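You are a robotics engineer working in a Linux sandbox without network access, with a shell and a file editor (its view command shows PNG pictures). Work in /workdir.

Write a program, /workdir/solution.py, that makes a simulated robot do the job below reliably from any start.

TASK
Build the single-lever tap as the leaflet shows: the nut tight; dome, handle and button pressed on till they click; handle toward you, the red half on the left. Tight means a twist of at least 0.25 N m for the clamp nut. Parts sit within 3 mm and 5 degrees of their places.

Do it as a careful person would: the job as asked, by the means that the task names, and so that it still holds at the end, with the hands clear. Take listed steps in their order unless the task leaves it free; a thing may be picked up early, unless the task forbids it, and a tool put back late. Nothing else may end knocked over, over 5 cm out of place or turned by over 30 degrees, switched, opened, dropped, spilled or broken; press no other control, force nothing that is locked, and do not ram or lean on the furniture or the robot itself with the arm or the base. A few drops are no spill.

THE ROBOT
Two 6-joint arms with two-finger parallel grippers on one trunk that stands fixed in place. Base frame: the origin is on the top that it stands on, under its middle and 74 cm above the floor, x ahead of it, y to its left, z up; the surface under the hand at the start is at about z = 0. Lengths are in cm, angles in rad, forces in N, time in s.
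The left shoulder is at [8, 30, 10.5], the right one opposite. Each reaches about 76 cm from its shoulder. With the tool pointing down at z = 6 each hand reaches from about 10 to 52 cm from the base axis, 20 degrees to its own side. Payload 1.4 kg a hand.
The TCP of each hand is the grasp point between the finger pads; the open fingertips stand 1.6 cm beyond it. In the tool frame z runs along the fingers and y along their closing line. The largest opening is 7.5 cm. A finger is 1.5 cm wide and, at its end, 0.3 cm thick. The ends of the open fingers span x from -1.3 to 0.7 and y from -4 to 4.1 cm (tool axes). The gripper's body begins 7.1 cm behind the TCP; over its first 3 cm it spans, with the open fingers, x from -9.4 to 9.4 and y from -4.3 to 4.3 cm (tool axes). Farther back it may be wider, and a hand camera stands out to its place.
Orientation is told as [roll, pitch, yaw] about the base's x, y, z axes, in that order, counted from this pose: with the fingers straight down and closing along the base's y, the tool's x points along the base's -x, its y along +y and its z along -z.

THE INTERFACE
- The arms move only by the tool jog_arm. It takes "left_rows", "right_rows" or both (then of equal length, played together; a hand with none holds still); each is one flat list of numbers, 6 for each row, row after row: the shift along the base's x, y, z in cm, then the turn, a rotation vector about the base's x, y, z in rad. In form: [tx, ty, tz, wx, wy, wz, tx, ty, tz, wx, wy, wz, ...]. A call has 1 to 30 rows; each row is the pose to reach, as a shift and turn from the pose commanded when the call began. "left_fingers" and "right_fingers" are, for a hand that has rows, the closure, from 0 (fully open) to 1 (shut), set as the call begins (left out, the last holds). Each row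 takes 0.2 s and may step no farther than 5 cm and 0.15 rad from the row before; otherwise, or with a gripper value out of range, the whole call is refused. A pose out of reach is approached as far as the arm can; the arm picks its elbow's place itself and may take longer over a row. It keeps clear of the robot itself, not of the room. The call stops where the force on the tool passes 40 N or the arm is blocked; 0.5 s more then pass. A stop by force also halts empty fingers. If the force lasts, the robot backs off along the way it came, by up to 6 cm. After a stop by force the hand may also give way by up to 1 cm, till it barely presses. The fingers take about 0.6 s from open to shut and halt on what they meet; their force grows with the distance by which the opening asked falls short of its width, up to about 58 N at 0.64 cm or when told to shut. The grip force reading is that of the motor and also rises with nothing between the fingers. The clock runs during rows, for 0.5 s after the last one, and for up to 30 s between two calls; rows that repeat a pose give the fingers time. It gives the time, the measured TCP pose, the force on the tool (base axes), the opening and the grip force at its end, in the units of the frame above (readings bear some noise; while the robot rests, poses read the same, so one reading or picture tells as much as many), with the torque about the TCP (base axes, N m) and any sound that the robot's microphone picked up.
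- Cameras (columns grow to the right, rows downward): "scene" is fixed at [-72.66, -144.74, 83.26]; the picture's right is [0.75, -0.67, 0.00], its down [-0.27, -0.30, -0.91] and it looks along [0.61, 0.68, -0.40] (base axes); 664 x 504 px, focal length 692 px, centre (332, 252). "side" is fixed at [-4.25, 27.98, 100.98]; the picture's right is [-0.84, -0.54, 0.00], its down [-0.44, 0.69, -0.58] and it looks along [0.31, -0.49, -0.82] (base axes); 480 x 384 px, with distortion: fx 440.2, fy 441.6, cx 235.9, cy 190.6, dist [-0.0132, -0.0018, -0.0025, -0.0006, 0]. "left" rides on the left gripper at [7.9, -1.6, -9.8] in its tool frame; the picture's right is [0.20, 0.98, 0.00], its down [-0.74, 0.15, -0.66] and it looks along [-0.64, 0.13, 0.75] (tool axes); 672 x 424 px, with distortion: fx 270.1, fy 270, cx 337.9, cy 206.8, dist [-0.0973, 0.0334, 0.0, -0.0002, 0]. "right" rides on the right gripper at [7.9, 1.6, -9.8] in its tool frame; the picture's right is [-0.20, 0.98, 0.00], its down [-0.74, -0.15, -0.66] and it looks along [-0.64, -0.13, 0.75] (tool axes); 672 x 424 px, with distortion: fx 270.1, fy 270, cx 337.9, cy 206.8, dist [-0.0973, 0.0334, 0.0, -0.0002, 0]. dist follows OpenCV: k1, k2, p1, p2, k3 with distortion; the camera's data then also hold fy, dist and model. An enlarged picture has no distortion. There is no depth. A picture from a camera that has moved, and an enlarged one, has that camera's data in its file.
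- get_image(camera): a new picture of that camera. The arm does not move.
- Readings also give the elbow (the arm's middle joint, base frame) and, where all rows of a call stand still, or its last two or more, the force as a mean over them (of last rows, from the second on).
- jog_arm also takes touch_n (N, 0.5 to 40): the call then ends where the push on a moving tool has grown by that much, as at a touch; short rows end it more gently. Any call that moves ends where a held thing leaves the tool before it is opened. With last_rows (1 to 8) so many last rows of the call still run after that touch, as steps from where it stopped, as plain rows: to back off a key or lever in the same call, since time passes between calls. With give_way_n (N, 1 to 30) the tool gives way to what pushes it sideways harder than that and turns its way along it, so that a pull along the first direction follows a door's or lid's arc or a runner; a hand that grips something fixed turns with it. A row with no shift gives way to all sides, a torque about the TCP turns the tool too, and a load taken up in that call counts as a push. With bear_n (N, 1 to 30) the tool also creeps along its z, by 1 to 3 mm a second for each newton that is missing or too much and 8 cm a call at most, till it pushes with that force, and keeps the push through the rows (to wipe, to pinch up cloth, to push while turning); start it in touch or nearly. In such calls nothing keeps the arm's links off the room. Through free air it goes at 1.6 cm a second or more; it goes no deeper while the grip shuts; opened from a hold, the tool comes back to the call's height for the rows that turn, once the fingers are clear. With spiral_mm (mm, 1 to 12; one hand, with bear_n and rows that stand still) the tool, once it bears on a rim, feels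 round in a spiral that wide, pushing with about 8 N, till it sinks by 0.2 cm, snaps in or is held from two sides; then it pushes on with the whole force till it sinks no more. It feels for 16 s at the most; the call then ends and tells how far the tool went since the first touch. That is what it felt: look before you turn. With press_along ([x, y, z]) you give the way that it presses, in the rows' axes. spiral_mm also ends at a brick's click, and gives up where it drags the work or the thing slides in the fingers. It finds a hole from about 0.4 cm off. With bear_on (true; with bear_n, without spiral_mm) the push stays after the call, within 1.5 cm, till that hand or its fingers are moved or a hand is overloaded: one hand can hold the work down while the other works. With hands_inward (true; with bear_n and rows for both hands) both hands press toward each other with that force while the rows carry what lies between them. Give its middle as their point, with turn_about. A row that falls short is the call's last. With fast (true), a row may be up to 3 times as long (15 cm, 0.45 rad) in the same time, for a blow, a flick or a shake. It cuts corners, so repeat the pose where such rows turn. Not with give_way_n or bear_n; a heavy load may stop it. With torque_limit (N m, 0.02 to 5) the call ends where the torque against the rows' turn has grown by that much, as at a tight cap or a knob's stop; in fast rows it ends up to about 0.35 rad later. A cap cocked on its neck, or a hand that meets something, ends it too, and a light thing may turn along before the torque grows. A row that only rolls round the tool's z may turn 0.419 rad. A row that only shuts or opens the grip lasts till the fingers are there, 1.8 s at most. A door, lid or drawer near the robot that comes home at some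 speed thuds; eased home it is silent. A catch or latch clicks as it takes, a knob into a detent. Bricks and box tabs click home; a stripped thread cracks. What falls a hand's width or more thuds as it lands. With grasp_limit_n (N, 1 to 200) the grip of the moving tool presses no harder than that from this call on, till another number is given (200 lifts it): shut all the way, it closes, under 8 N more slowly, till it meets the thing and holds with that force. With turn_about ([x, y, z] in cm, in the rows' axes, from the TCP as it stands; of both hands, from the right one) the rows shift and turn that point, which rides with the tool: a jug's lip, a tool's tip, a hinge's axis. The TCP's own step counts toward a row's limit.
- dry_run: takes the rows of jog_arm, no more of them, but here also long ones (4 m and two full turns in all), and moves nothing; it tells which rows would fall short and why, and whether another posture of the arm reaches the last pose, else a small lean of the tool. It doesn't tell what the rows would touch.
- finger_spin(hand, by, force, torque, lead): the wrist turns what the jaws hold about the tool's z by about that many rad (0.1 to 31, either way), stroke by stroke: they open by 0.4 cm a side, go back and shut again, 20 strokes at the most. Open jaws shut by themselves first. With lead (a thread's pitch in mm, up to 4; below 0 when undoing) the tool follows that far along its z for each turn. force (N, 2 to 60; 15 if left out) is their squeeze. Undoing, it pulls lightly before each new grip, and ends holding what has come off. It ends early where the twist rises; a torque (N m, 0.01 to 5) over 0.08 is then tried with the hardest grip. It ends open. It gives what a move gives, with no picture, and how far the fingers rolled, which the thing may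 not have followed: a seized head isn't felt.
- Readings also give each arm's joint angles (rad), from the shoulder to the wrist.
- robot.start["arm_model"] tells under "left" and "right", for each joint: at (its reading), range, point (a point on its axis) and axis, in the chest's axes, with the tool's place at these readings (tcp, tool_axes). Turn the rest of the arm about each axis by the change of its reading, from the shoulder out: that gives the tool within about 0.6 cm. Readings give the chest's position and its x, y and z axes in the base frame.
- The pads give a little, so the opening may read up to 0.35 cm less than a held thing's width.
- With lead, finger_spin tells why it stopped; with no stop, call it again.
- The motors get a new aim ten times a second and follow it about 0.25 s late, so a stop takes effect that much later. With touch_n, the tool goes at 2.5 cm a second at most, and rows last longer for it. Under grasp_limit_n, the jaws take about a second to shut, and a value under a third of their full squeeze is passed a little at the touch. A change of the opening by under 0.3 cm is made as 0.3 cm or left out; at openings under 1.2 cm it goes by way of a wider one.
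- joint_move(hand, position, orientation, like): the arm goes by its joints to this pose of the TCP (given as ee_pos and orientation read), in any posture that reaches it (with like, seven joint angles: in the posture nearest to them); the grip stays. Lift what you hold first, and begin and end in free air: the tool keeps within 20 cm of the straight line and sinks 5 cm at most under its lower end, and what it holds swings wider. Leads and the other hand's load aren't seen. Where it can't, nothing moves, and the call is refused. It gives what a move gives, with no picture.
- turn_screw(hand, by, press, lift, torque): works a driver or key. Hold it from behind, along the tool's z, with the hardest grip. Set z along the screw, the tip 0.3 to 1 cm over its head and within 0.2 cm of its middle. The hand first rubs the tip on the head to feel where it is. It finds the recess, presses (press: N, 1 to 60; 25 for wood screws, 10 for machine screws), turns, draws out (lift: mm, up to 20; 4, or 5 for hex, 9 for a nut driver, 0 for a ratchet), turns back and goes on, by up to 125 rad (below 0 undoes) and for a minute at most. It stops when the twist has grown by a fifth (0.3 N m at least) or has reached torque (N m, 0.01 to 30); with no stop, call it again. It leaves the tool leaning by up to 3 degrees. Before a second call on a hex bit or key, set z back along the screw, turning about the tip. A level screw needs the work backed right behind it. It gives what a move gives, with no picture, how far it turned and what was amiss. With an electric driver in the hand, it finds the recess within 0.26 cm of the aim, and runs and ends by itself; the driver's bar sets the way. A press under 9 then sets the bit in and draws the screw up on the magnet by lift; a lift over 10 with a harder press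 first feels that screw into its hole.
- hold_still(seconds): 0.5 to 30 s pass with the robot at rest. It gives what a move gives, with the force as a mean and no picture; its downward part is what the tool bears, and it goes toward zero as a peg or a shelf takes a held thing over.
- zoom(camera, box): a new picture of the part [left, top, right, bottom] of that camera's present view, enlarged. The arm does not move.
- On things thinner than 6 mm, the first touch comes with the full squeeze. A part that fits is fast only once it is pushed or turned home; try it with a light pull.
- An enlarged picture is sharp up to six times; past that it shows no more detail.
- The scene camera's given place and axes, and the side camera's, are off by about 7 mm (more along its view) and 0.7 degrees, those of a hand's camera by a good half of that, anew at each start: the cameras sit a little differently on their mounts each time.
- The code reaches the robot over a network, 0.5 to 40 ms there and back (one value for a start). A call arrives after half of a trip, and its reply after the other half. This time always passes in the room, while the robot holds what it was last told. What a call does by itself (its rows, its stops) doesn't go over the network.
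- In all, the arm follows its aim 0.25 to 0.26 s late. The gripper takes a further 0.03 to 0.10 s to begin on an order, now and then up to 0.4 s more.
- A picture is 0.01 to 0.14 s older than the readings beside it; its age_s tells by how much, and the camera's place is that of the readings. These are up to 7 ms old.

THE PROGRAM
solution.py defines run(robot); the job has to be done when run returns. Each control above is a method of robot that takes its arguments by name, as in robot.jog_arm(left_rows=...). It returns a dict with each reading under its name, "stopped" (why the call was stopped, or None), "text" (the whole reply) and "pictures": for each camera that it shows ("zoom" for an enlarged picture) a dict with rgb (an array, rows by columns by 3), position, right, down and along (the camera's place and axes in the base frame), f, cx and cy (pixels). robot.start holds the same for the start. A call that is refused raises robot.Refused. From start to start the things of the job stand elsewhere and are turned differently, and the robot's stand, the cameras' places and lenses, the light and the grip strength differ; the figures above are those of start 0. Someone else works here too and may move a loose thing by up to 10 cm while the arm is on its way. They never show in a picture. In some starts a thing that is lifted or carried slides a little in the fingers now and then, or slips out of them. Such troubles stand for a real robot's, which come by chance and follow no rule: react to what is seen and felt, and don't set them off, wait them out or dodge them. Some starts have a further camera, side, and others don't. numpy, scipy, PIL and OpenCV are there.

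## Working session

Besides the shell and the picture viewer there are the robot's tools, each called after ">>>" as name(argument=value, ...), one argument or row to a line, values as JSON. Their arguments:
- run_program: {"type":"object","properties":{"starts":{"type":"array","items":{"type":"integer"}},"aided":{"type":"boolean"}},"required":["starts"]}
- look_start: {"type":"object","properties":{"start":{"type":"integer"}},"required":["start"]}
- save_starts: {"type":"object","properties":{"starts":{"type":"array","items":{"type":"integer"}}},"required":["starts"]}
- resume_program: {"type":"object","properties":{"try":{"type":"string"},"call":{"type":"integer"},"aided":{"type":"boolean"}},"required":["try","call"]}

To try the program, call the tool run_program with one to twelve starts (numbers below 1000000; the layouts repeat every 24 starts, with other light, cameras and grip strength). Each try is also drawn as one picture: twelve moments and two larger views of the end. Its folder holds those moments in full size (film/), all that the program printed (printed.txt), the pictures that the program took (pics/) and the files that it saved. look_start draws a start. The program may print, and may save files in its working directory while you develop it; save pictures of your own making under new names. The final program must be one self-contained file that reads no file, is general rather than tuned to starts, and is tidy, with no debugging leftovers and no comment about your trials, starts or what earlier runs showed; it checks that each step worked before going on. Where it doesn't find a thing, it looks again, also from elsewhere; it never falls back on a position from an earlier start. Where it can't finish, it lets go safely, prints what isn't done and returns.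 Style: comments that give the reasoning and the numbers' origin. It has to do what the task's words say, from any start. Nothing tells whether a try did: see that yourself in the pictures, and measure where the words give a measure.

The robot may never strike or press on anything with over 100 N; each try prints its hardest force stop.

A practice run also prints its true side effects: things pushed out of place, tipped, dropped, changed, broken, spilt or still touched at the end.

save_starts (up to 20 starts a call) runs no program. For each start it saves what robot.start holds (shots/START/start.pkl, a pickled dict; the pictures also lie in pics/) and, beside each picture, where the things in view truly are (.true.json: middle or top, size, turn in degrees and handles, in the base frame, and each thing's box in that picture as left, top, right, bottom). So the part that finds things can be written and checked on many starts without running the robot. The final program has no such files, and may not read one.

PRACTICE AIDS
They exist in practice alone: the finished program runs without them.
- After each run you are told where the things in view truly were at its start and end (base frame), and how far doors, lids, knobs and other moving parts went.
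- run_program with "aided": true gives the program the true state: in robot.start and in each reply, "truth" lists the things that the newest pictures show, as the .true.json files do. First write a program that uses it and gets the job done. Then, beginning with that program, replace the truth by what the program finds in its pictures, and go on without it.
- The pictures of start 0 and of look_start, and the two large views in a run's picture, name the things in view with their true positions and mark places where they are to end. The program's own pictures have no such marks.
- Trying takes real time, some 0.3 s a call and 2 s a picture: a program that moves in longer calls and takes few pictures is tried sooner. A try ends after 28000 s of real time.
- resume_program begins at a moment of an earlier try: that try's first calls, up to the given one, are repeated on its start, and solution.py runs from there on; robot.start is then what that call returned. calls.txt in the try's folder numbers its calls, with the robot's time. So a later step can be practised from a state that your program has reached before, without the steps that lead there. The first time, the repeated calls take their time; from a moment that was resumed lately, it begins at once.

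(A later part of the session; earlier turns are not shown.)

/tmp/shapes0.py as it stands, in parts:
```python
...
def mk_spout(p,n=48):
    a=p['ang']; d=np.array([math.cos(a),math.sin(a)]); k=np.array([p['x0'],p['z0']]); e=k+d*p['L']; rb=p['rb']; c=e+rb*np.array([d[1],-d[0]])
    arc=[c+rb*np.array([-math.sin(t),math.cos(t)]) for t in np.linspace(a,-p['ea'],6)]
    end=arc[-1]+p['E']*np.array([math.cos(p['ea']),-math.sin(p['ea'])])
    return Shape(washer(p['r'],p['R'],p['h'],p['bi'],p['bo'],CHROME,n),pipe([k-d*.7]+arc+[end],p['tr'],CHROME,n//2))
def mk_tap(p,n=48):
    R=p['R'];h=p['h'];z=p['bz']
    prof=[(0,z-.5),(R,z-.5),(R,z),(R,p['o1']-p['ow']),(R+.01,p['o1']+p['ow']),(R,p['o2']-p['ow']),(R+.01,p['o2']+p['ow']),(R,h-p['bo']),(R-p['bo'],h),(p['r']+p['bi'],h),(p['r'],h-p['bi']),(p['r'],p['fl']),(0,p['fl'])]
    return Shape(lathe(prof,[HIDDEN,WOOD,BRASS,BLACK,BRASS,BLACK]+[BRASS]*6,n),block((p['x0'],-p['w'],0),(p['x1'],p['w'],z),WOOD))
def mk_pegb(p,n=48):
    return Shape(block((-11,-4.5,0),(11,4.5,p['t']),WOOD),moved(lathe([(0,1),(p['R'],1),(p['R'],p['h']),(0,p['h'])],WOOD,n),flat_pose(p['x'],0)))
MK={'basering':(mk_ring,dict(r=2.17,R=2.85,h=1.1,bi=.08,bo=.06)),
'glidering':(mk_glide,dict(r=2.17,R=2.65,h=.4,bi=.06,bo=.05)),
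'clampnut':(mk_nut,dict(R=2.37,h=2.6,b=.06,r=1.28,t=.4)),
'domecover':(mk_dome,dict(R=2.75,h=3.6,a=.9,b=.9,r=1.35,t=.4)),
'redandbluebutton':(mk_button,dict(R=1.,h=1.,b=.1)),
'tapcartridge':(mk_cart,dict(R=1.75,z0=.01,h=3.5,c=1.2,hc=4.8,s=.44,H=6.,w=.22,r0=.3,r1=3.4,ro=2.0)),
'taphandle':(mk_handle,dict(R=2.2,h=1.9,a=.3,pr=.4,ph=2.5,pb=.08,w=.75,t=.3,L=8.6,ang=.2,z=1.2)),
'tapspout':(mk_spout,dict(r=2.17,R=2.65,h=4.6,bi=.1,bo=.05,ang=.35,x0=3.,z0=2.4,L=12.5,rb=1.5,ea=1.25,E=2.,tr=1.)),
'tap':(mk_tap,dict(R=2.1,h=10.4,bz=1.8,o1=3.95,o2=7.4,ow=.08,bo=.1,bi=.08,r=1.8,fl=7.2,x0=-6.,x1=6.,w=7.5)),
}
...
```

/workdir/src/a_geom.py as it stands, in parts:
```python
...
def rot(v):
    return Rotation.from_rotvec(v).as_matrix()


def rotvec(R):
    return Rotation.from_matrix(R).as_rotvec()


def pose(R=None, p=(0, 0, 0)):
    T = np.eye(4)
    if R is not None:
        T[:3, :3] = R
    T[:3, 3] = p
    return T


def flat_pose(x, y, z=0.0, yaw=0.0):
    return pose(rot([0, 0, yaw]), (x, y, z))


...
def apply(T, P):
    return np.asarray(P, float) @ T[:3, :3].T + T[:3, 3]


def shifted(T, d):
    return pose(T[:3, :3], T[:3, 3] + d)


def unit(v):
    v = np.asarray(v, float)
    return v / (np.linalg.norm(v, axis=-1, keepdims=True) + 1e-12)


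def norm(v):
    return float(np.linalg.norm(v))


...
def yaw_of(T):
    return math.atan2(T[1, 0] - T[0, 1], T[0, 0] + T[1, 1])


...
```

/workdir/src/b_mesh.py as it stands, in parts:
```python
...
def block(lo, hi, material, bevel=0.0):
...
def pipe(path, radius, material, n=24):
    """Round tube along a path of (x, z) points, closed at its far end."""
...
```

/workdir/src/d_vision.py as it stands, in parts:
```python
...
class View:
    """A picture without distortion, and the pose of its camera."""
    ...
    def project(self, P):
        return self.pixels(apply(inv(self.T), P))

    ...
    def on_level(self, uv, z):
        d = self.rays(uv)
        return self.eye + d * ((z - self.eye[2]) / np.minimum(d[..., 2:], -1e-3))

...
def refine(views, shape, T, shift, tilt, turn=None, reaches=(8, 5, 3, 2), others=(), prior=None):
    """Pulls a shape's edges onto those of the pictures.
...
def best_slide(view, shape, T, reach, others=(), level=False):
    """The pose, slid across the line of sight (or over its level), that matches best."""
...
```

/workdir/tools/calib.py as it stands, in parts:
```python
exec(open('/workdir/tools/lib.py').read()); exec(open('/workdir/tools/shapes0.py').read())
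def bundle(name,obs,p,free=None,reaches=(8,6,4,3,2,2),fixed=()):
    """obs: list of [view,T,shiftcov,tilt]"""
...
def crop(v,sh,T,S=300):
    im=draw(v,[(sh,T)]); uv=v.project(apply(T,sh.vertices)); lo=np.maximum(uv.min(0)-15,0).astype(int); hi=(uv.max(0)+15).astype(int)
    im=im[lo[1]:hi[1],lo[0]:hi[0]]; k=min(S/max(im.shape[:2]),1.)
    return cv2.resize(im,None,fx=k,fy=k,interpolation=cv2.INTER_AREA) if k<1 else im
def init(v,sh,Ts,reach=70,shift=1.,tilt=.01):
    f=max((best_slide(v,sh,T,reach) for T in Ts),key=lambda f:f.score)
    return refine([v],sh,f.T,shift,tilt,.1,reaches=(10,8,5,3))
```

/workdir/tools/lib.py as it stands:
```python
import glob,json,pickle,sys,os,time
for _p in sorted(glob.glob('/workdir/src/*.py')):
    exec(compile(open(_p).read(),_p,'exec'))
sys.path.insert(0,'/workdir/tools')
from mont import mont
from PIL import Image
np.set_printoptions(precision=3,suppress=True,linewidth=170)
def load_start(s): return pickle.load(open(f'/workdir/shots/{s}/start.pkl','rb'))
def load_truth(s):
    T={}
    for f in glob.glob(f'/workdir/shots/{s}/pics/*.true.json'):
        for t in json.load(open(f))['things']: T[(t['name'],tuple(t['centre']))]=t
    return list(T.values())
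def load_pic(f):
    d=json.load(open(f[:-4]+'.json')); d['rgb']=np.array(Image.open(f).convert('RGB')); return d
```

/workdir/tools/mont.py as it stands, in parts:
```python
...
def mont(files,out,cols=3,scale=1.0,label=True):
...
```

View /tmp/m.png

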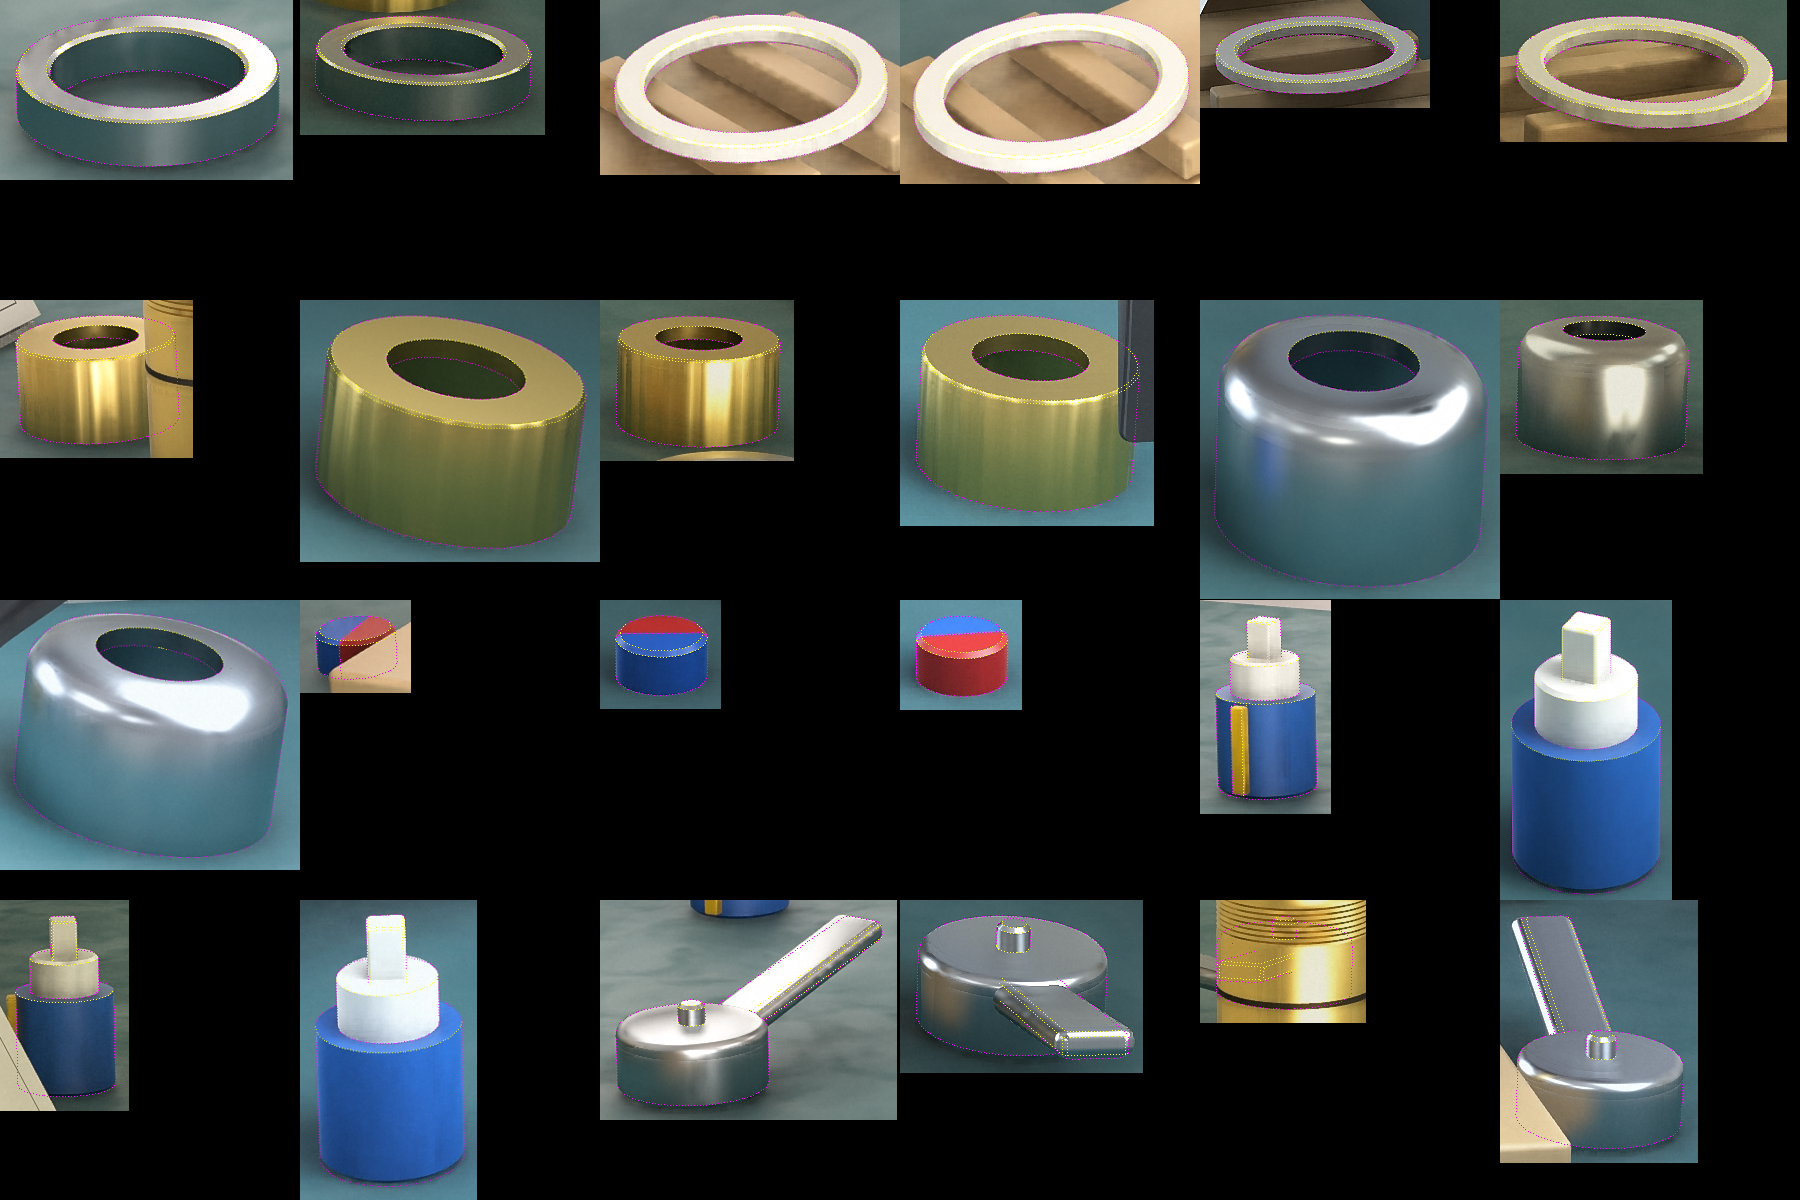

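```bash
cd /workdir; cat > /tmp/t.py <<'E'
exec(open('/workdir/tools/calib.py').read())
ims=[]
upd={'basering':dict(r=2.14,R=2.89,h=1.05,bo=.055),'glidering':dict(r=2.12,R=2.7,h=.35,bi=.08),'domecover':dict(b=.67,t=.45),'tapcartridge':dict(c=1.21,hc=4.72,s=.45,H=6.1),'taphandle':dict(R=2.24,h=1.85,ph=2.46,z=1.11,ang=.21)}
short={'basering':'basering','glidering':'glide','clampnut':'nut','domecover':'dome','redandbluebutton':'button','tapcartridge':'cartridge','taphandle':'handle'}
for name in short:
    mk,p=MK[name]; p={**p,**upd.get(name,{})}; sh=mk(p); obs=[]
    for s,f in [(s,f) for s in (1,10,16,19) for f in glob.glob(f'runs/007_start{s}/z*_{name}.pkl')]+[(s,f) for s in (0,9) for f in glob.glob(f'runs/006_start{s}/z*_{short[name]}.pkl')]:
        ts=[t for t in load_truth(s) if t['name'].replace(' ','')==name]
        v=View(pickle.load(open(f,'rb'))[0]); hand='006' in f[:9]
        t=min(ts,key=lambda t:norm(v.project(t['centre'])-v.size/2))
        T=flat_pose(*t['centre'][:2],t['foot_top_z'][0],math.radians(t['yaw']-90))@flat_pose(-3.1 if name=='taphandle' else 0,0)
        Ts=[shifted(T,k*unit(T[:3,3]-v.eye)) for k in ((-1,-.5,0,.5,1) if hand else (0,))]
        fit=init(v,sh,Ts,100,1,.06 if hand else .01)
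        if hand: print('   hand',s,round(fit.score,2),(fit.T[:3,3]-T[:3,3]).round(2),np.degrees(rotvec(fit.T[:3,:3]@T[:3,:3].T)).round(1))
        if fit.score>.55: obs.append([v,fit.T,3 if hand else .8,.1 if hand else .012])
    p=bundle(name,obs,p,reaches=(4,3,3,2,2,2)); ims+=[crop(o[0],mk(p),o[1],400) for o in obs if o[2]==3][:1]
mk,p=MK['tapspout']; sh=mk(p); obs=[]
for s,v in [(s,View(pickle.load(open(glob.glob(f'runs/007_start{s}/z*_tapspout.pkl')[0],'rb'))[0])) for s in (1,16,19)]+[(9,View(load_pic('runs/004_start9/pics/014_zoom.png'))),(9,View(pickle.load(open(glob.glob('runs/006_start9/z*_spout.pkl')[0],'rb'))[0]))]:
    t=[t for t in load_truth(s) if t['name']=='tap spout'][0]
    Ts=[pose(rot([0,0,math.radians(t['yaw']-90+d)])@rot([0,math.radians(t['tilt']),0]),t['centre'])@flat_pose(-7.6,0,-4.5) for d in (-2,0,2)]
    fit=init(v,sh,Ts,60,1,.03); print(s,fit.score,apply(fit.T,(7.6,0,4.5))-t['centre']); obs.append([v,fit.T,.8,.05])
p=bundle('tapspout',obs,p,reaches=(20,15,12,10,8,6,4,3,2,2)); ims+=[crop(o[0],mk(p),o[1],500) for o in obs]
mont(ims,'/tmp/m.png',4,1)
E
time python3 /tmp/t.py
```

```text
   hand 0 0.9 [-0.75 -0.01  0.61] [1.2 0.3 0.4]
   hand 9 0.97 [ 0.62 -0.23  0.27] [ 0.6 -2.1 -1.5]
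basering r=2.150(13) R=2.897(18) h=1.036(8) bi=0.084(3) bo=0.056(2) [0.96, 0.91, 0.93, 0.97]
   hand 0 0.92 [-0.14 -0.99  1.08] [0.9 1.8 0.1]
   hand 9 0.95 [-0.11  0.62  0.61] [ 2.9 -0.1 -0.6]
glidering r=2.123(8) R=2.713(10) h=0.349(3) bi=0.080(2) bo=0.052(2) [0.92, 0.88, 0.89, 0.93, 0.94, 0.86, 0.86, 0.87, 0.93]
   hand 0 0.77 [-0.51  0.14  0.44] [1.1 0.2 0.1]
clampnut R=2.369(11) h=2.603(12) b=0.055(4) r=1.278(6) t=0.402(7) [0.71, 0.86, 0.87, 0.86, 0.72]
   hand 0 0.66 [-0.28  0.61  0.87] [ 0.  -0.3 -1.2]
domecover R=2.729(12) h=3.575(15) a=0.886(30) b=0.696(22) r=1.327(5) t=0.449(10) [0.86, 0.94, 0.92, 0.77]
   hand 0 0.98 [-0.53  0.1   0.53] [ 1.1 -0.1  0.4]
redandbluebutton R=1.000(7) h=1.000(9) b=0.102(3) [0.75, 0.98, 0.96, 0.98]
   hand 0 0.92 [-0.78  0.23 -0.18] [-0.   0.2  0.9]
   hand 0 0.84 [-0.54  0.26 -0.08] [-0.5 -1.3  1.1]
   hand 9 0.81 [ 0.26 -0.06  0.12] [ 0.3 -1.4  1.3]
   hand 9 0.1 [ 1.55 -0.85  2.03] [ 0.8 -2.8  1.5]
tapcartridge R=1.744(8) z0=0.073(119) h=3.500(118) c=1.209(6) hc=4.714(117) s=0.452(3) H=6.111(117) w=0.220(15) r0=0.272(123) r1=3.380(120) ro=2.035(26) [0.91, 0.85, 0.77, 0.78, 0.83, 0.76, 0.71]
   hand 0 0.7 [-0.34  0.18  0.53] [ 0.4 -1.7  0.2]
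   hand 9 0.53 [ 0.4  -1.29 -0.68] [-2.5 -2.8  2.5]
taphandle R=2.243(12) h=1.851(18) a=0.295(38) pr=0.398(7) ph=2.454(18) pb=0.106(13) w=0.778(6) t=0.310(6) L=8.591(61) ang=0.227(4) z=0.968(21) [0.77, 0.73, 0.61, 0.7]
1 0.6801023613442392 [-1.643  1.365  1.207]
16 0.3966822038309207 [-0.427  2.092 -0.288]
19 0.4148208330718612 [-0.432 -1.072  0.993]
9 0.5401004901154068 [0.218 3.379 0.952]
9 0.40062538437750633 [1.28  1.334 1.162]
tapspout r=2.200(12) R=2.664(13) h=4.633(22) bi=-0.003(5) bo=0.047(6) ang=0.407(3) x0=3.217(201) z0=2.290(90) L=12.655(219) rb=1.620(69) ea=1.286(47) E=1.894(136) tr=0.973(7) [0.56, 0.54, 0.49, 0.72, 0.41]
real	0m5.189s
user	0m5.218s
sys	0m0.160s
```

View /tmp/m.png

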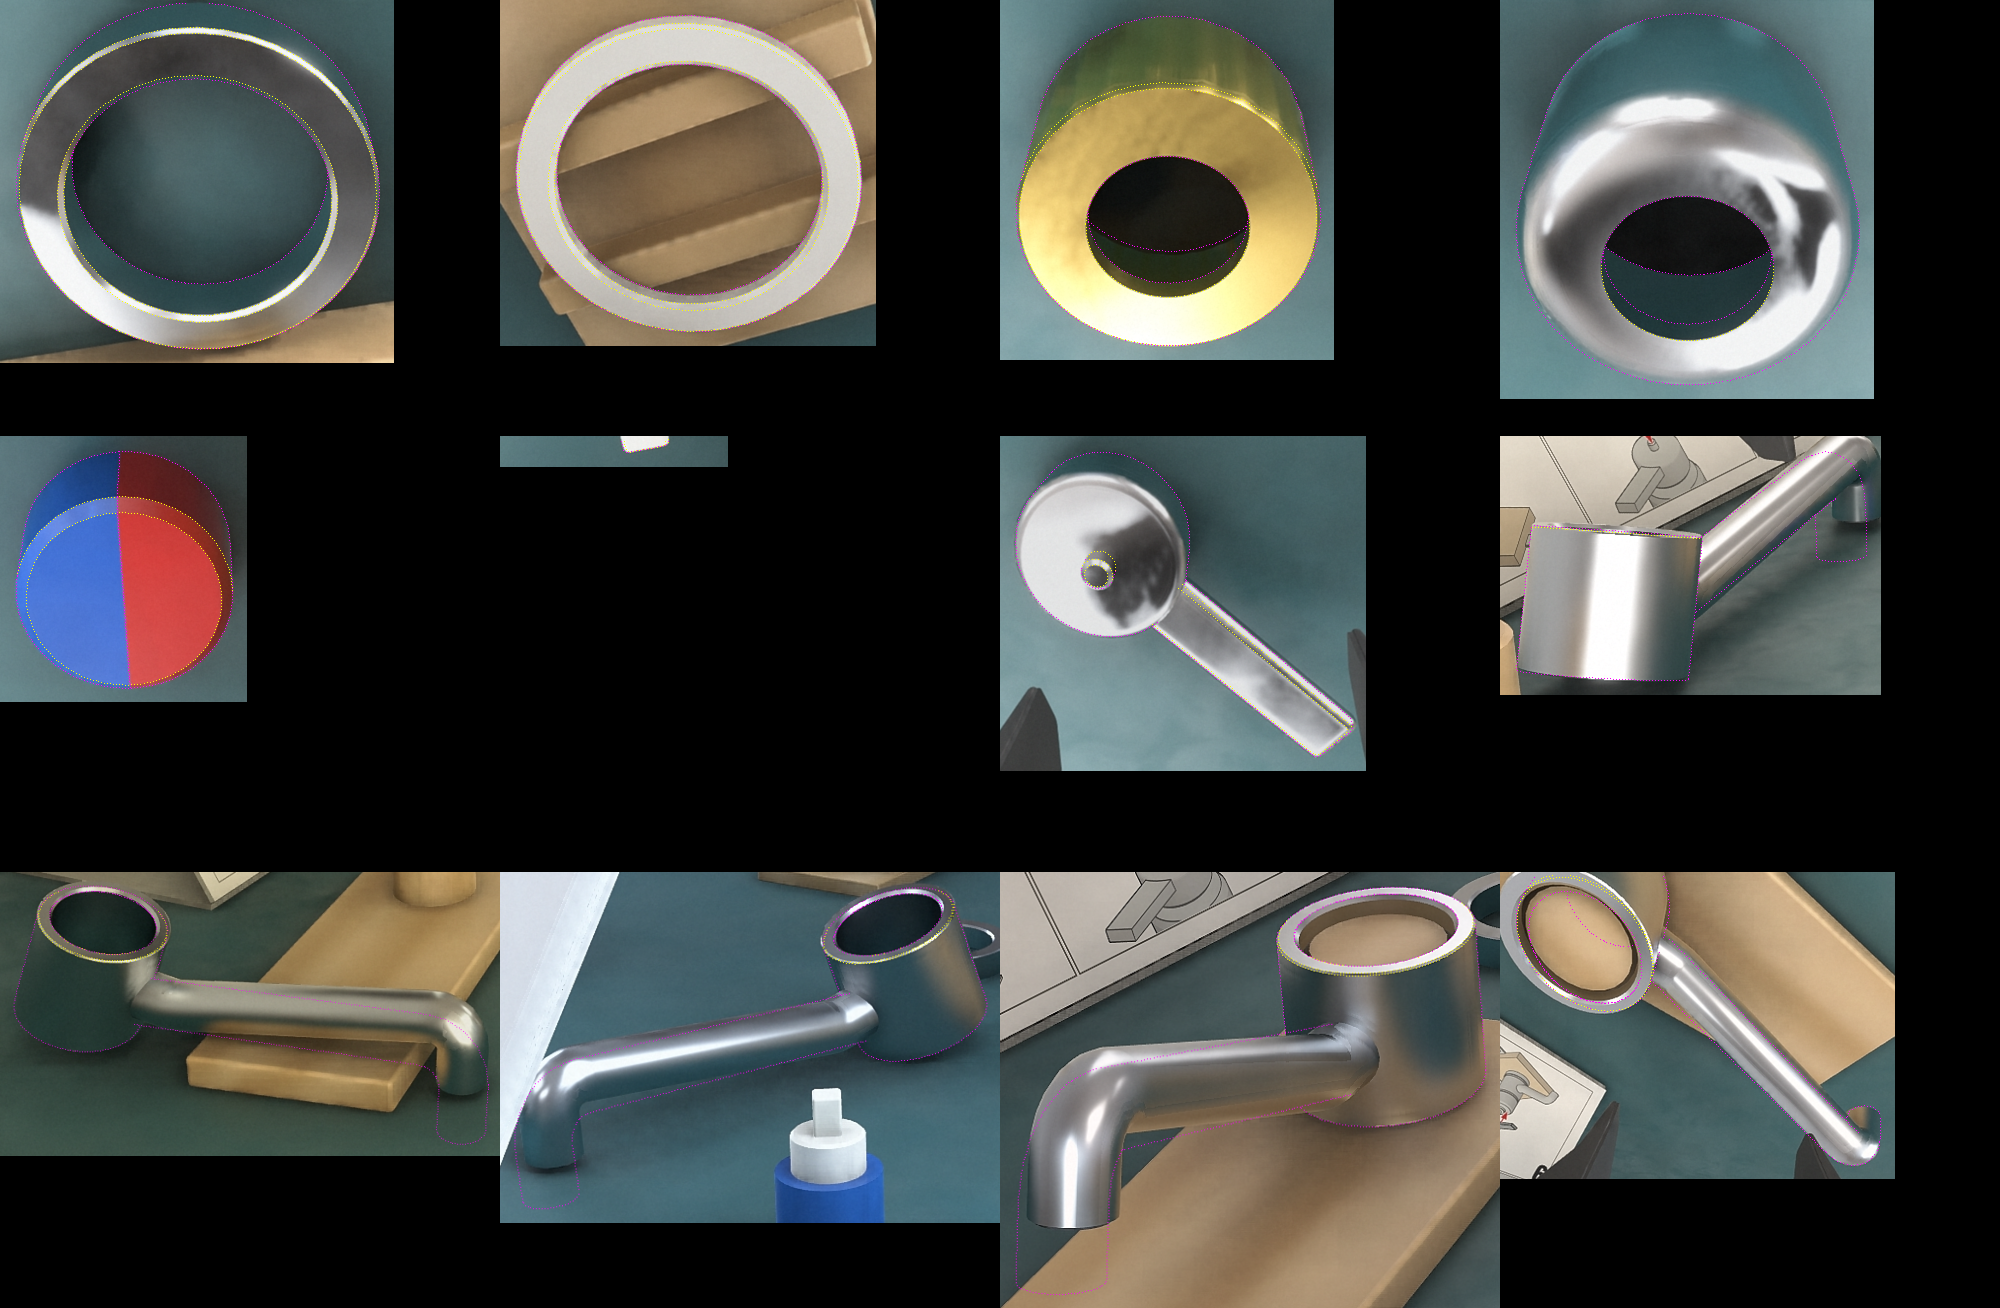

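```bash
cd /workdir; python3 - <<'E'
s=open('tools/shapes0.py').read()
s=s.replace("pipe([k-d*.7]+arc+[end]","pipe([k-(.9,0),k]+arc+[end]").replace("r=2.17,R=2.65,h=4.6,bi=.1,bo=.05,ang=.35,x0=3.,z0=2.4,L=12.5,rb=1.5,ea=1.25,E=2.,tr=1.","r=2.13,R=2.67,h=4.6,bi=.1,bo=.05,ang=.44,x0=3.3,z0=2.3,L=13.2,rb=1.5,ea=1.25,E=1.6,tr=.97")
open('tools/shapes0.py','w').write(s)
E
cat > /tmp/t.py <<'E'
exec(open('/workdir/tools/calib.py').read())
ims=[]
mk,p=MK['tapspout']; sh=mk(p); obs=[]
for s,v in [(s,View(pickle.load(open(glob.glob(f'runs/007_start{s}/z*_tapspout.pkl')[0],'rb'))[0])) for s in (1,16,19)]+[(9,View(load_pic('runs/004_start9/pics/014_zoom.png')))]:
    t=[t for t in load_truth(s) if t['name']=='tap spout'][0]
    Ts=[pose(rot([0,0,math.radians(t['yaw']-90+d)])@rot([0,math.radians(t['tilt']),0]),t['centre'])@flat_pose(-7.6,0,-4.5) for d in (-1,0,1)]
    fit=init(v,sh,Ts,90,1,.02); print(s,fit.score,apply(fit.T,(7.6,0,4.5))-t['centre']); obs.append([v,fit.T,.8,.03])
p=bundle('tapspout',obs,p,reaches=(20,15,12,10,8,6,4,3,2,2),fixed=('bi','bo')); ims+=[crop(o[0],mk(p),o[1],450) for o in obs]
sh=mk(p); print(sh.vertices.min(0),sh.vertices.max(0)); print(np.array([r.mean(0) for r in sh.vertices[7*48:].reshape(-1,24,3)])[:,[0,2]].round(2).tolist())
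mk,p=MK['tap']; sh=mk(p); obs=[]
v=View(load_pic('runs/004_start9/pics/013_zoom.png')); c=v.on_level(np.array([318,355]),1.8)
fit=init(v,sh,[flat_pose(c[0],c[1],0,y) for y in np.arange(0,3.14,.03)],30,1,.01); print(fit.score,fit.T[:3,3],yaw_of(fit.T)); obs.append([v,fit.T,.8,.012])
v=View(load_pic('runs/003_start0/pics/006_zoom.png')); c=v.on_level(np.array([167,205]),1.8)
fit=init(v,sh,[flat_pose(c[0],c[1],0,y) for y in np.arange(1.57,4.7,.03)],30,1,.01); print(fit.score,fit.T[:3,3],yaw_of(fit.T)); obs.append([v,fit.T,.8,.012])
v=View(load_pic('runs/003_start0/pics/005_zoom.png')); c=v.on_level(np.array([149,450]),1.8)
fit=init(v,sh,[flat_pose(c[0],c[1],0,y) for y in np.arange(1.57,4.7,.03)],30,1,.01); print(fit.score,fit.T[:3,3],yaw_of(fit.T)); obs.append([v,fit.T,.8,.012])
p=bundle('tap',obs,p,reaches=(20,15,12,10,8,6,4,3,2,2)); ims+=[crop(o[0],mk(p),o[1],450) for o in obs]
mont(ims,'/tmp/m.png',4,1)
E
time python3 /tmp/t.py
```

```text
1 0.7847710536210285 [-1.519  1.074  1.124]
16 0.4754839477568803 [-0.339  1.787 -0.346]
19 0.5546701827910911 [-0.257 -1.526  0.99 ]
9 0.4654717256188621 [ 0.041  1.239 -0.349]
tapspout r=2.127(13) R=2.706(13) h=4.681(22) ang=0.460(2) x0=3.899(57) z0=2.380(30) L=12.361(100) rb=1.147(62) ea=0.974(24) E=2.051(80) tr=1.023(6) [0.51, 0.58, 0.66, 0.9]
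[-2.706 -2.706  0.   ] [18.43   2.706  9.   ]
[[3.0, 2.38], [3.9, 2.38], [14.97, 7.87], [15.28, 7.97], [15.61, 7.98], [15.93, 7.9], [16.21, 7.73], [16.43, 7.49], [17.58, 5.79], [17.58, 5.79]]
0.4968037331041876 [36.689 19.747 -1.097] 0.945770394354101
0.6272367985846203 [ 36.589 -25.488  -1.104] -3.031227240849888
0.579286531577539 [ 34.694 -28.595  -0.665] -1.7288287323131293
tap R=2.064(9) h=10.168(47) bz=1.730(24) o1=3.868(30) o2=7.261(39) ow=0.003(5) bo=0.255(10) bi=0.026(13) r=1.804(16) fl=7.170(267) x0=-5.680(46) x1=6.142(38) w=7.092(32) [0.56, 0.69, 0.57]
real	0m2.724s
user	0m2.830s
sys	0m0.074s
```

View /tmp/m.png

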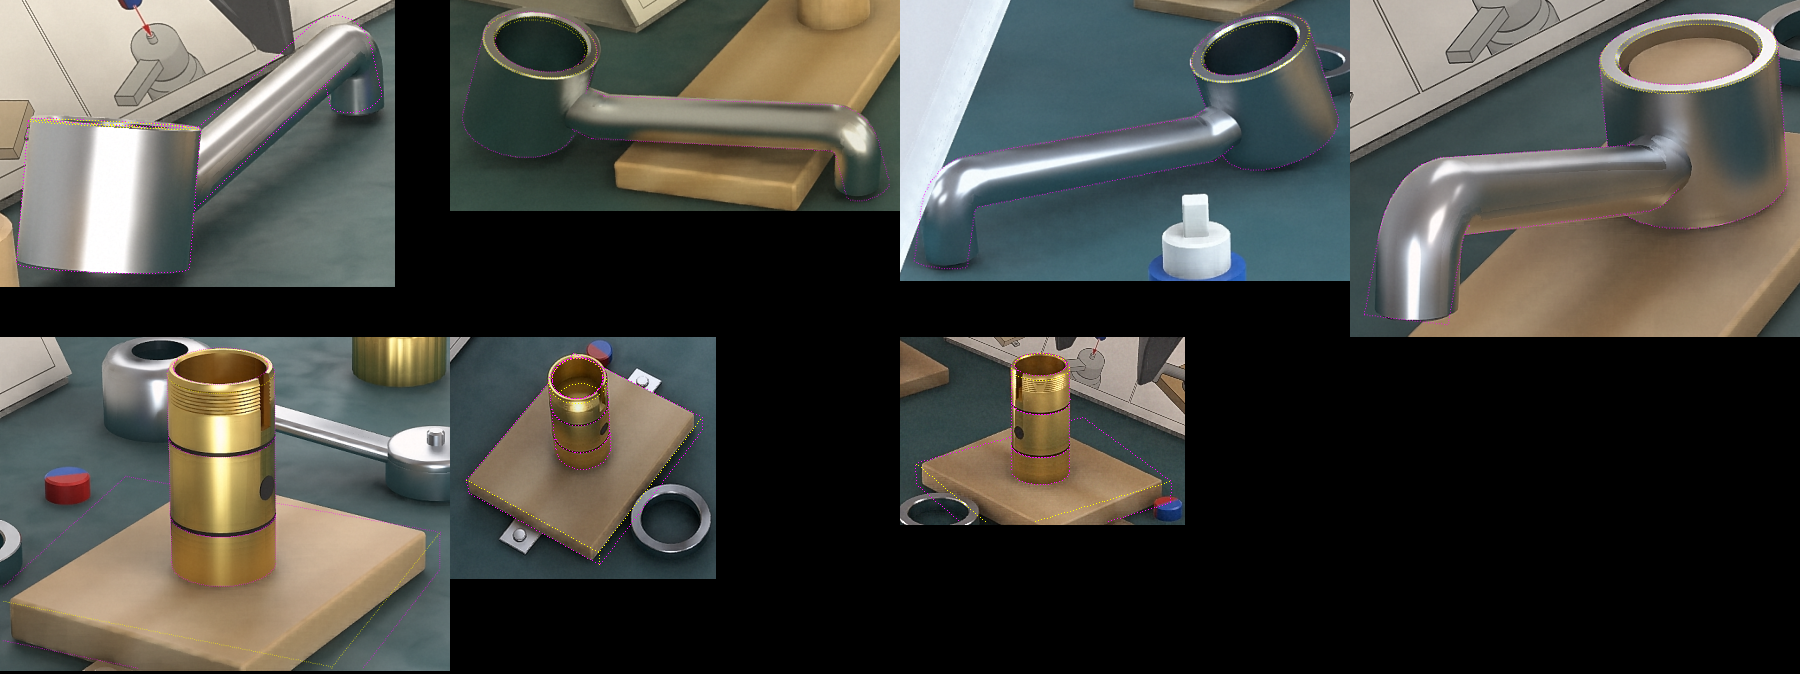

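```bash
cd /workdir; python3 - <<'E'
s=open('tools/shapes0.py').read()
s=s.replace("r=2.13,R=2.67,h=4.6,bi=.1,bo=.05,ang=.44,x0=3.3,z0=2.3,L=13.2,rb=1.5,ea=1.25,E=1.6,tr=.97","r=2.13,R=2.7,h=4.68,bi=.1,bo=.05,ang=.46,x0=3.7,z0=2.35,L=12.2,rb=1.4,ea=1.22,E=1.6,tr=1.")
s=s.replace("R=2.1,h=10.4,bz=1.8,o1=3.95,o2=7.4,ow=.08,bo=.1,bi=.08,r=1.8,fl=7.2,x0=-6.,x1=6.,w=7.5","R=2.08,h=10.25,bz=1.8,o1=3.92,o2=7.35,ow=.08,bo=.12,bi=.08,r=1.8,fl=7.2,x0=-5.5,x1=5.5,w=7.")
s=s.replace("block((p['x0'],-p['w'],0),(p['x1'],p['w'],z),WOOD)","block((p['x0'],-p['w'],0),(p['x1'],p['w'],z),WOOD,.1)")
open('tools/shapes0.py','w').write(s)
s=open('/tmp/t.py').read()
s=s.replace("np.arange(0,3.14,.03)","np.arange(2.2,3.1,.02)").replace("np.arange(1.57,4.7,.03)","np.arange(2.9,3.5,.02)").replace("reaches=(20,15,12,10,8,6,4,3,2,2),fixed=('bi','bo')","reaches=(10,8,6,4,3,2,2),fixed=('bi','bo')")
s=s.replace("p=bundle('tap',obs,p,reaches=(20,15,12,10,8,6,4,3,2,2))","p=bundle('tap',obs,p,reaches=(10,8,6,4,3,2,2),fixed=('ow','bo','bi'))")
s+='''
sh=mk(p); T0=obs[1][1].copy(); T0[2,3]=0
hobs=[]
for f in sorted(glob.glob('runs/005_start0/pics/*right.png'))+sorted(glob.glob('runs/006_start0/z*body.pkl')):
    v=View(load_pic(f) if f.endswith('png') else pickle.load(open(f,'rb'))[0])
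    fit=max((refine([v],sh,best_slide(v,sh,shifted(T0,k*unit(T0[:3,3]-v.eye)),40 if f.endswith('png') else 100).T,2,.06,reaches=(10,8,5,3,2)) for k in (-1.5,-.5,.5,1.5)),key=lambda f:f.score)
    print(f[-14:],round(fit.score,2),fit.count,apply(fit.T,(0,0,10))-(0,0,10),np.degrees(rotvec(fit.T[:3,:3]@T0[:3,:3].T)).round(1))
    if fit.score>.6: hobs.append([v,fit.T,3,.1])
p=bundle('tap',obs+hobs,p,reaches=(4,3,3,2,2,2)); ims+=[crop(o[0],mk(p),o[1],450) for o in hobs[-5:]]
mont(ims,'/tmp/m.png',4,1)
'''
open('/tmp/t.py','w').write(s)
E
time python3 /tmp/t.py
```

```text
1 0.7171336032839011 [-1.237  0.412  0.739]
16 0.6790392424403028 [-0.217  1.523 -0.576]
19 0.6871429833903587 [-0.151 -0.707  0.666]
9 0.7997694485010068 [0.103 1.991 0.024]
tapspout r=2.124(12) R=2.702(13) h=4.673(22) ang=0.460(2) x0=3.982(56) z0=2.409(30) L=12.142(93) rb=1.204(38) ea=1.285(22) E=1.657(70) tr=1.028(6) [0.87, 0.61, 0.72, 0.92]
[-2.702 -2.702  0.   ] [18.006  2.702  8.935]
[[3.08, 2.41], [3.98, 2.41], [14.86, 7.8], [15.26, 7.91], [15.68, 7.89], [16.06, 7.72], [16.37, 7.43], [16.55, 7.06], [17.02, 5.47], [17.02, 5.47]]
0.7740653785179494 [36.719 19.94  -0.941] 2.369092513266205
0.900760143505719 [ 36.505 -25.361  -0.874] -3.1372679819852873
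0.8416916124664795 [ 35.124 -28.219  -0.973] 3.1306495026621164
tap R=2.084(8) h=10.223(38) bz=1.759(12) o1=3.986(19) o2=7.364(29) r=1.780(12) fl=7.310(142) x0=-5.443(25) x1=5.446(22) w=6.943(27) [0.78, 0.85, 0.86]
/000_right.png 0.81 500 [ 36.336 -25.656   0.819] [ 0.9 -0.8  0.2]
/003_right.png 0.91 482 [ 36.226 -25.407   0.602] [ 0.5 -0.6  0.4]
/005_right.png 0.89 467 [ 36.255 -25.61    0.502] [ 0.5 -0.6  0.2]
/007_right.png 0.83 489 [ 36.557 -25.997   0.482] [ 1.5 -0.3  0.6]
/010_right.png 0.89 463 [ 36.415 -25.036   0.534] [-0.3 -0.1  0.1]
/012_right.png 0.81 498 [ 36.92  -26.138   0.558] [1.7 0.7 0.5]
/015_right.png 0.86 478 [ 36.83  -24.67    0.746] [-0.1  0.5 -0.1]
/017_right.png 0.89 319 [ 36.257 -25.393   0.288] [ 0.2 -0.6  0.8]
/021_right.png 0.78 482 [ 36.303 -25.53    0.582] [ 0.6 -0.1  0.2]
/024_right.png 0.84 531 [ 36.155 -25.476   0.614] [ 0.6 -0.3  0.1]
/027_right.png 0.57 515 [ 36.762 -26.275   0.858] [ 1.5 -0.1  0.2]
/032_right.png 0.74 500 [ 36.481 -25.129   0.464] [ 1.4 -0.1  1.2]
/036_right.png 0.54 616 [ 36.958 -26.299   1.086] [1.4 0.3 0.2]
/039_right.png 0.77 531 [ 36.241 -25.45    0.886] [0.8 0.3 0. ]
/041_right.png 0.0 0 [ 34.515 -26.51    1.176] [0. 0. 0.]
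/043_right.png 0.91 470 [ 36.205 -25.489   0.542] [ 0.6 -0.4  0.3]
/z030_body.pkl 0.74 695 [ 36.314 -25.547   0.451] [ 0.5 -0.5  0.3]
/z032_body.pkl 0.75 658 [ 36.755 -26.032   0.51 ] [ 1.3 -0.1  0.4]
/z034_body.pkl 0.76 714 [ 36.486 -24.775   0.441] [-0.5  0.1  0.1]
tap R=2.078(8) h=10.207(36) bz=1.754(11) o1=3.968(17) o2=7.346(27) ow=0.101(3) bo=0.073(3) bi=0.088(3) r=1.773(7) fl=7.427(53) x0=-5.452(20) x1=5.449(20) w=6.939(24) [0.78, 0.85, 0.89, 0.73, 0.78, 0.72, 0.64, 0.78, 0.7, 0.77, 0.84, 0.67, 0.75, 0.64, 0.64, 0.79, 0.75, 0.77, 0.75]
real	0m6.134s
user	0m6.618s
sys	0m0.289s
```

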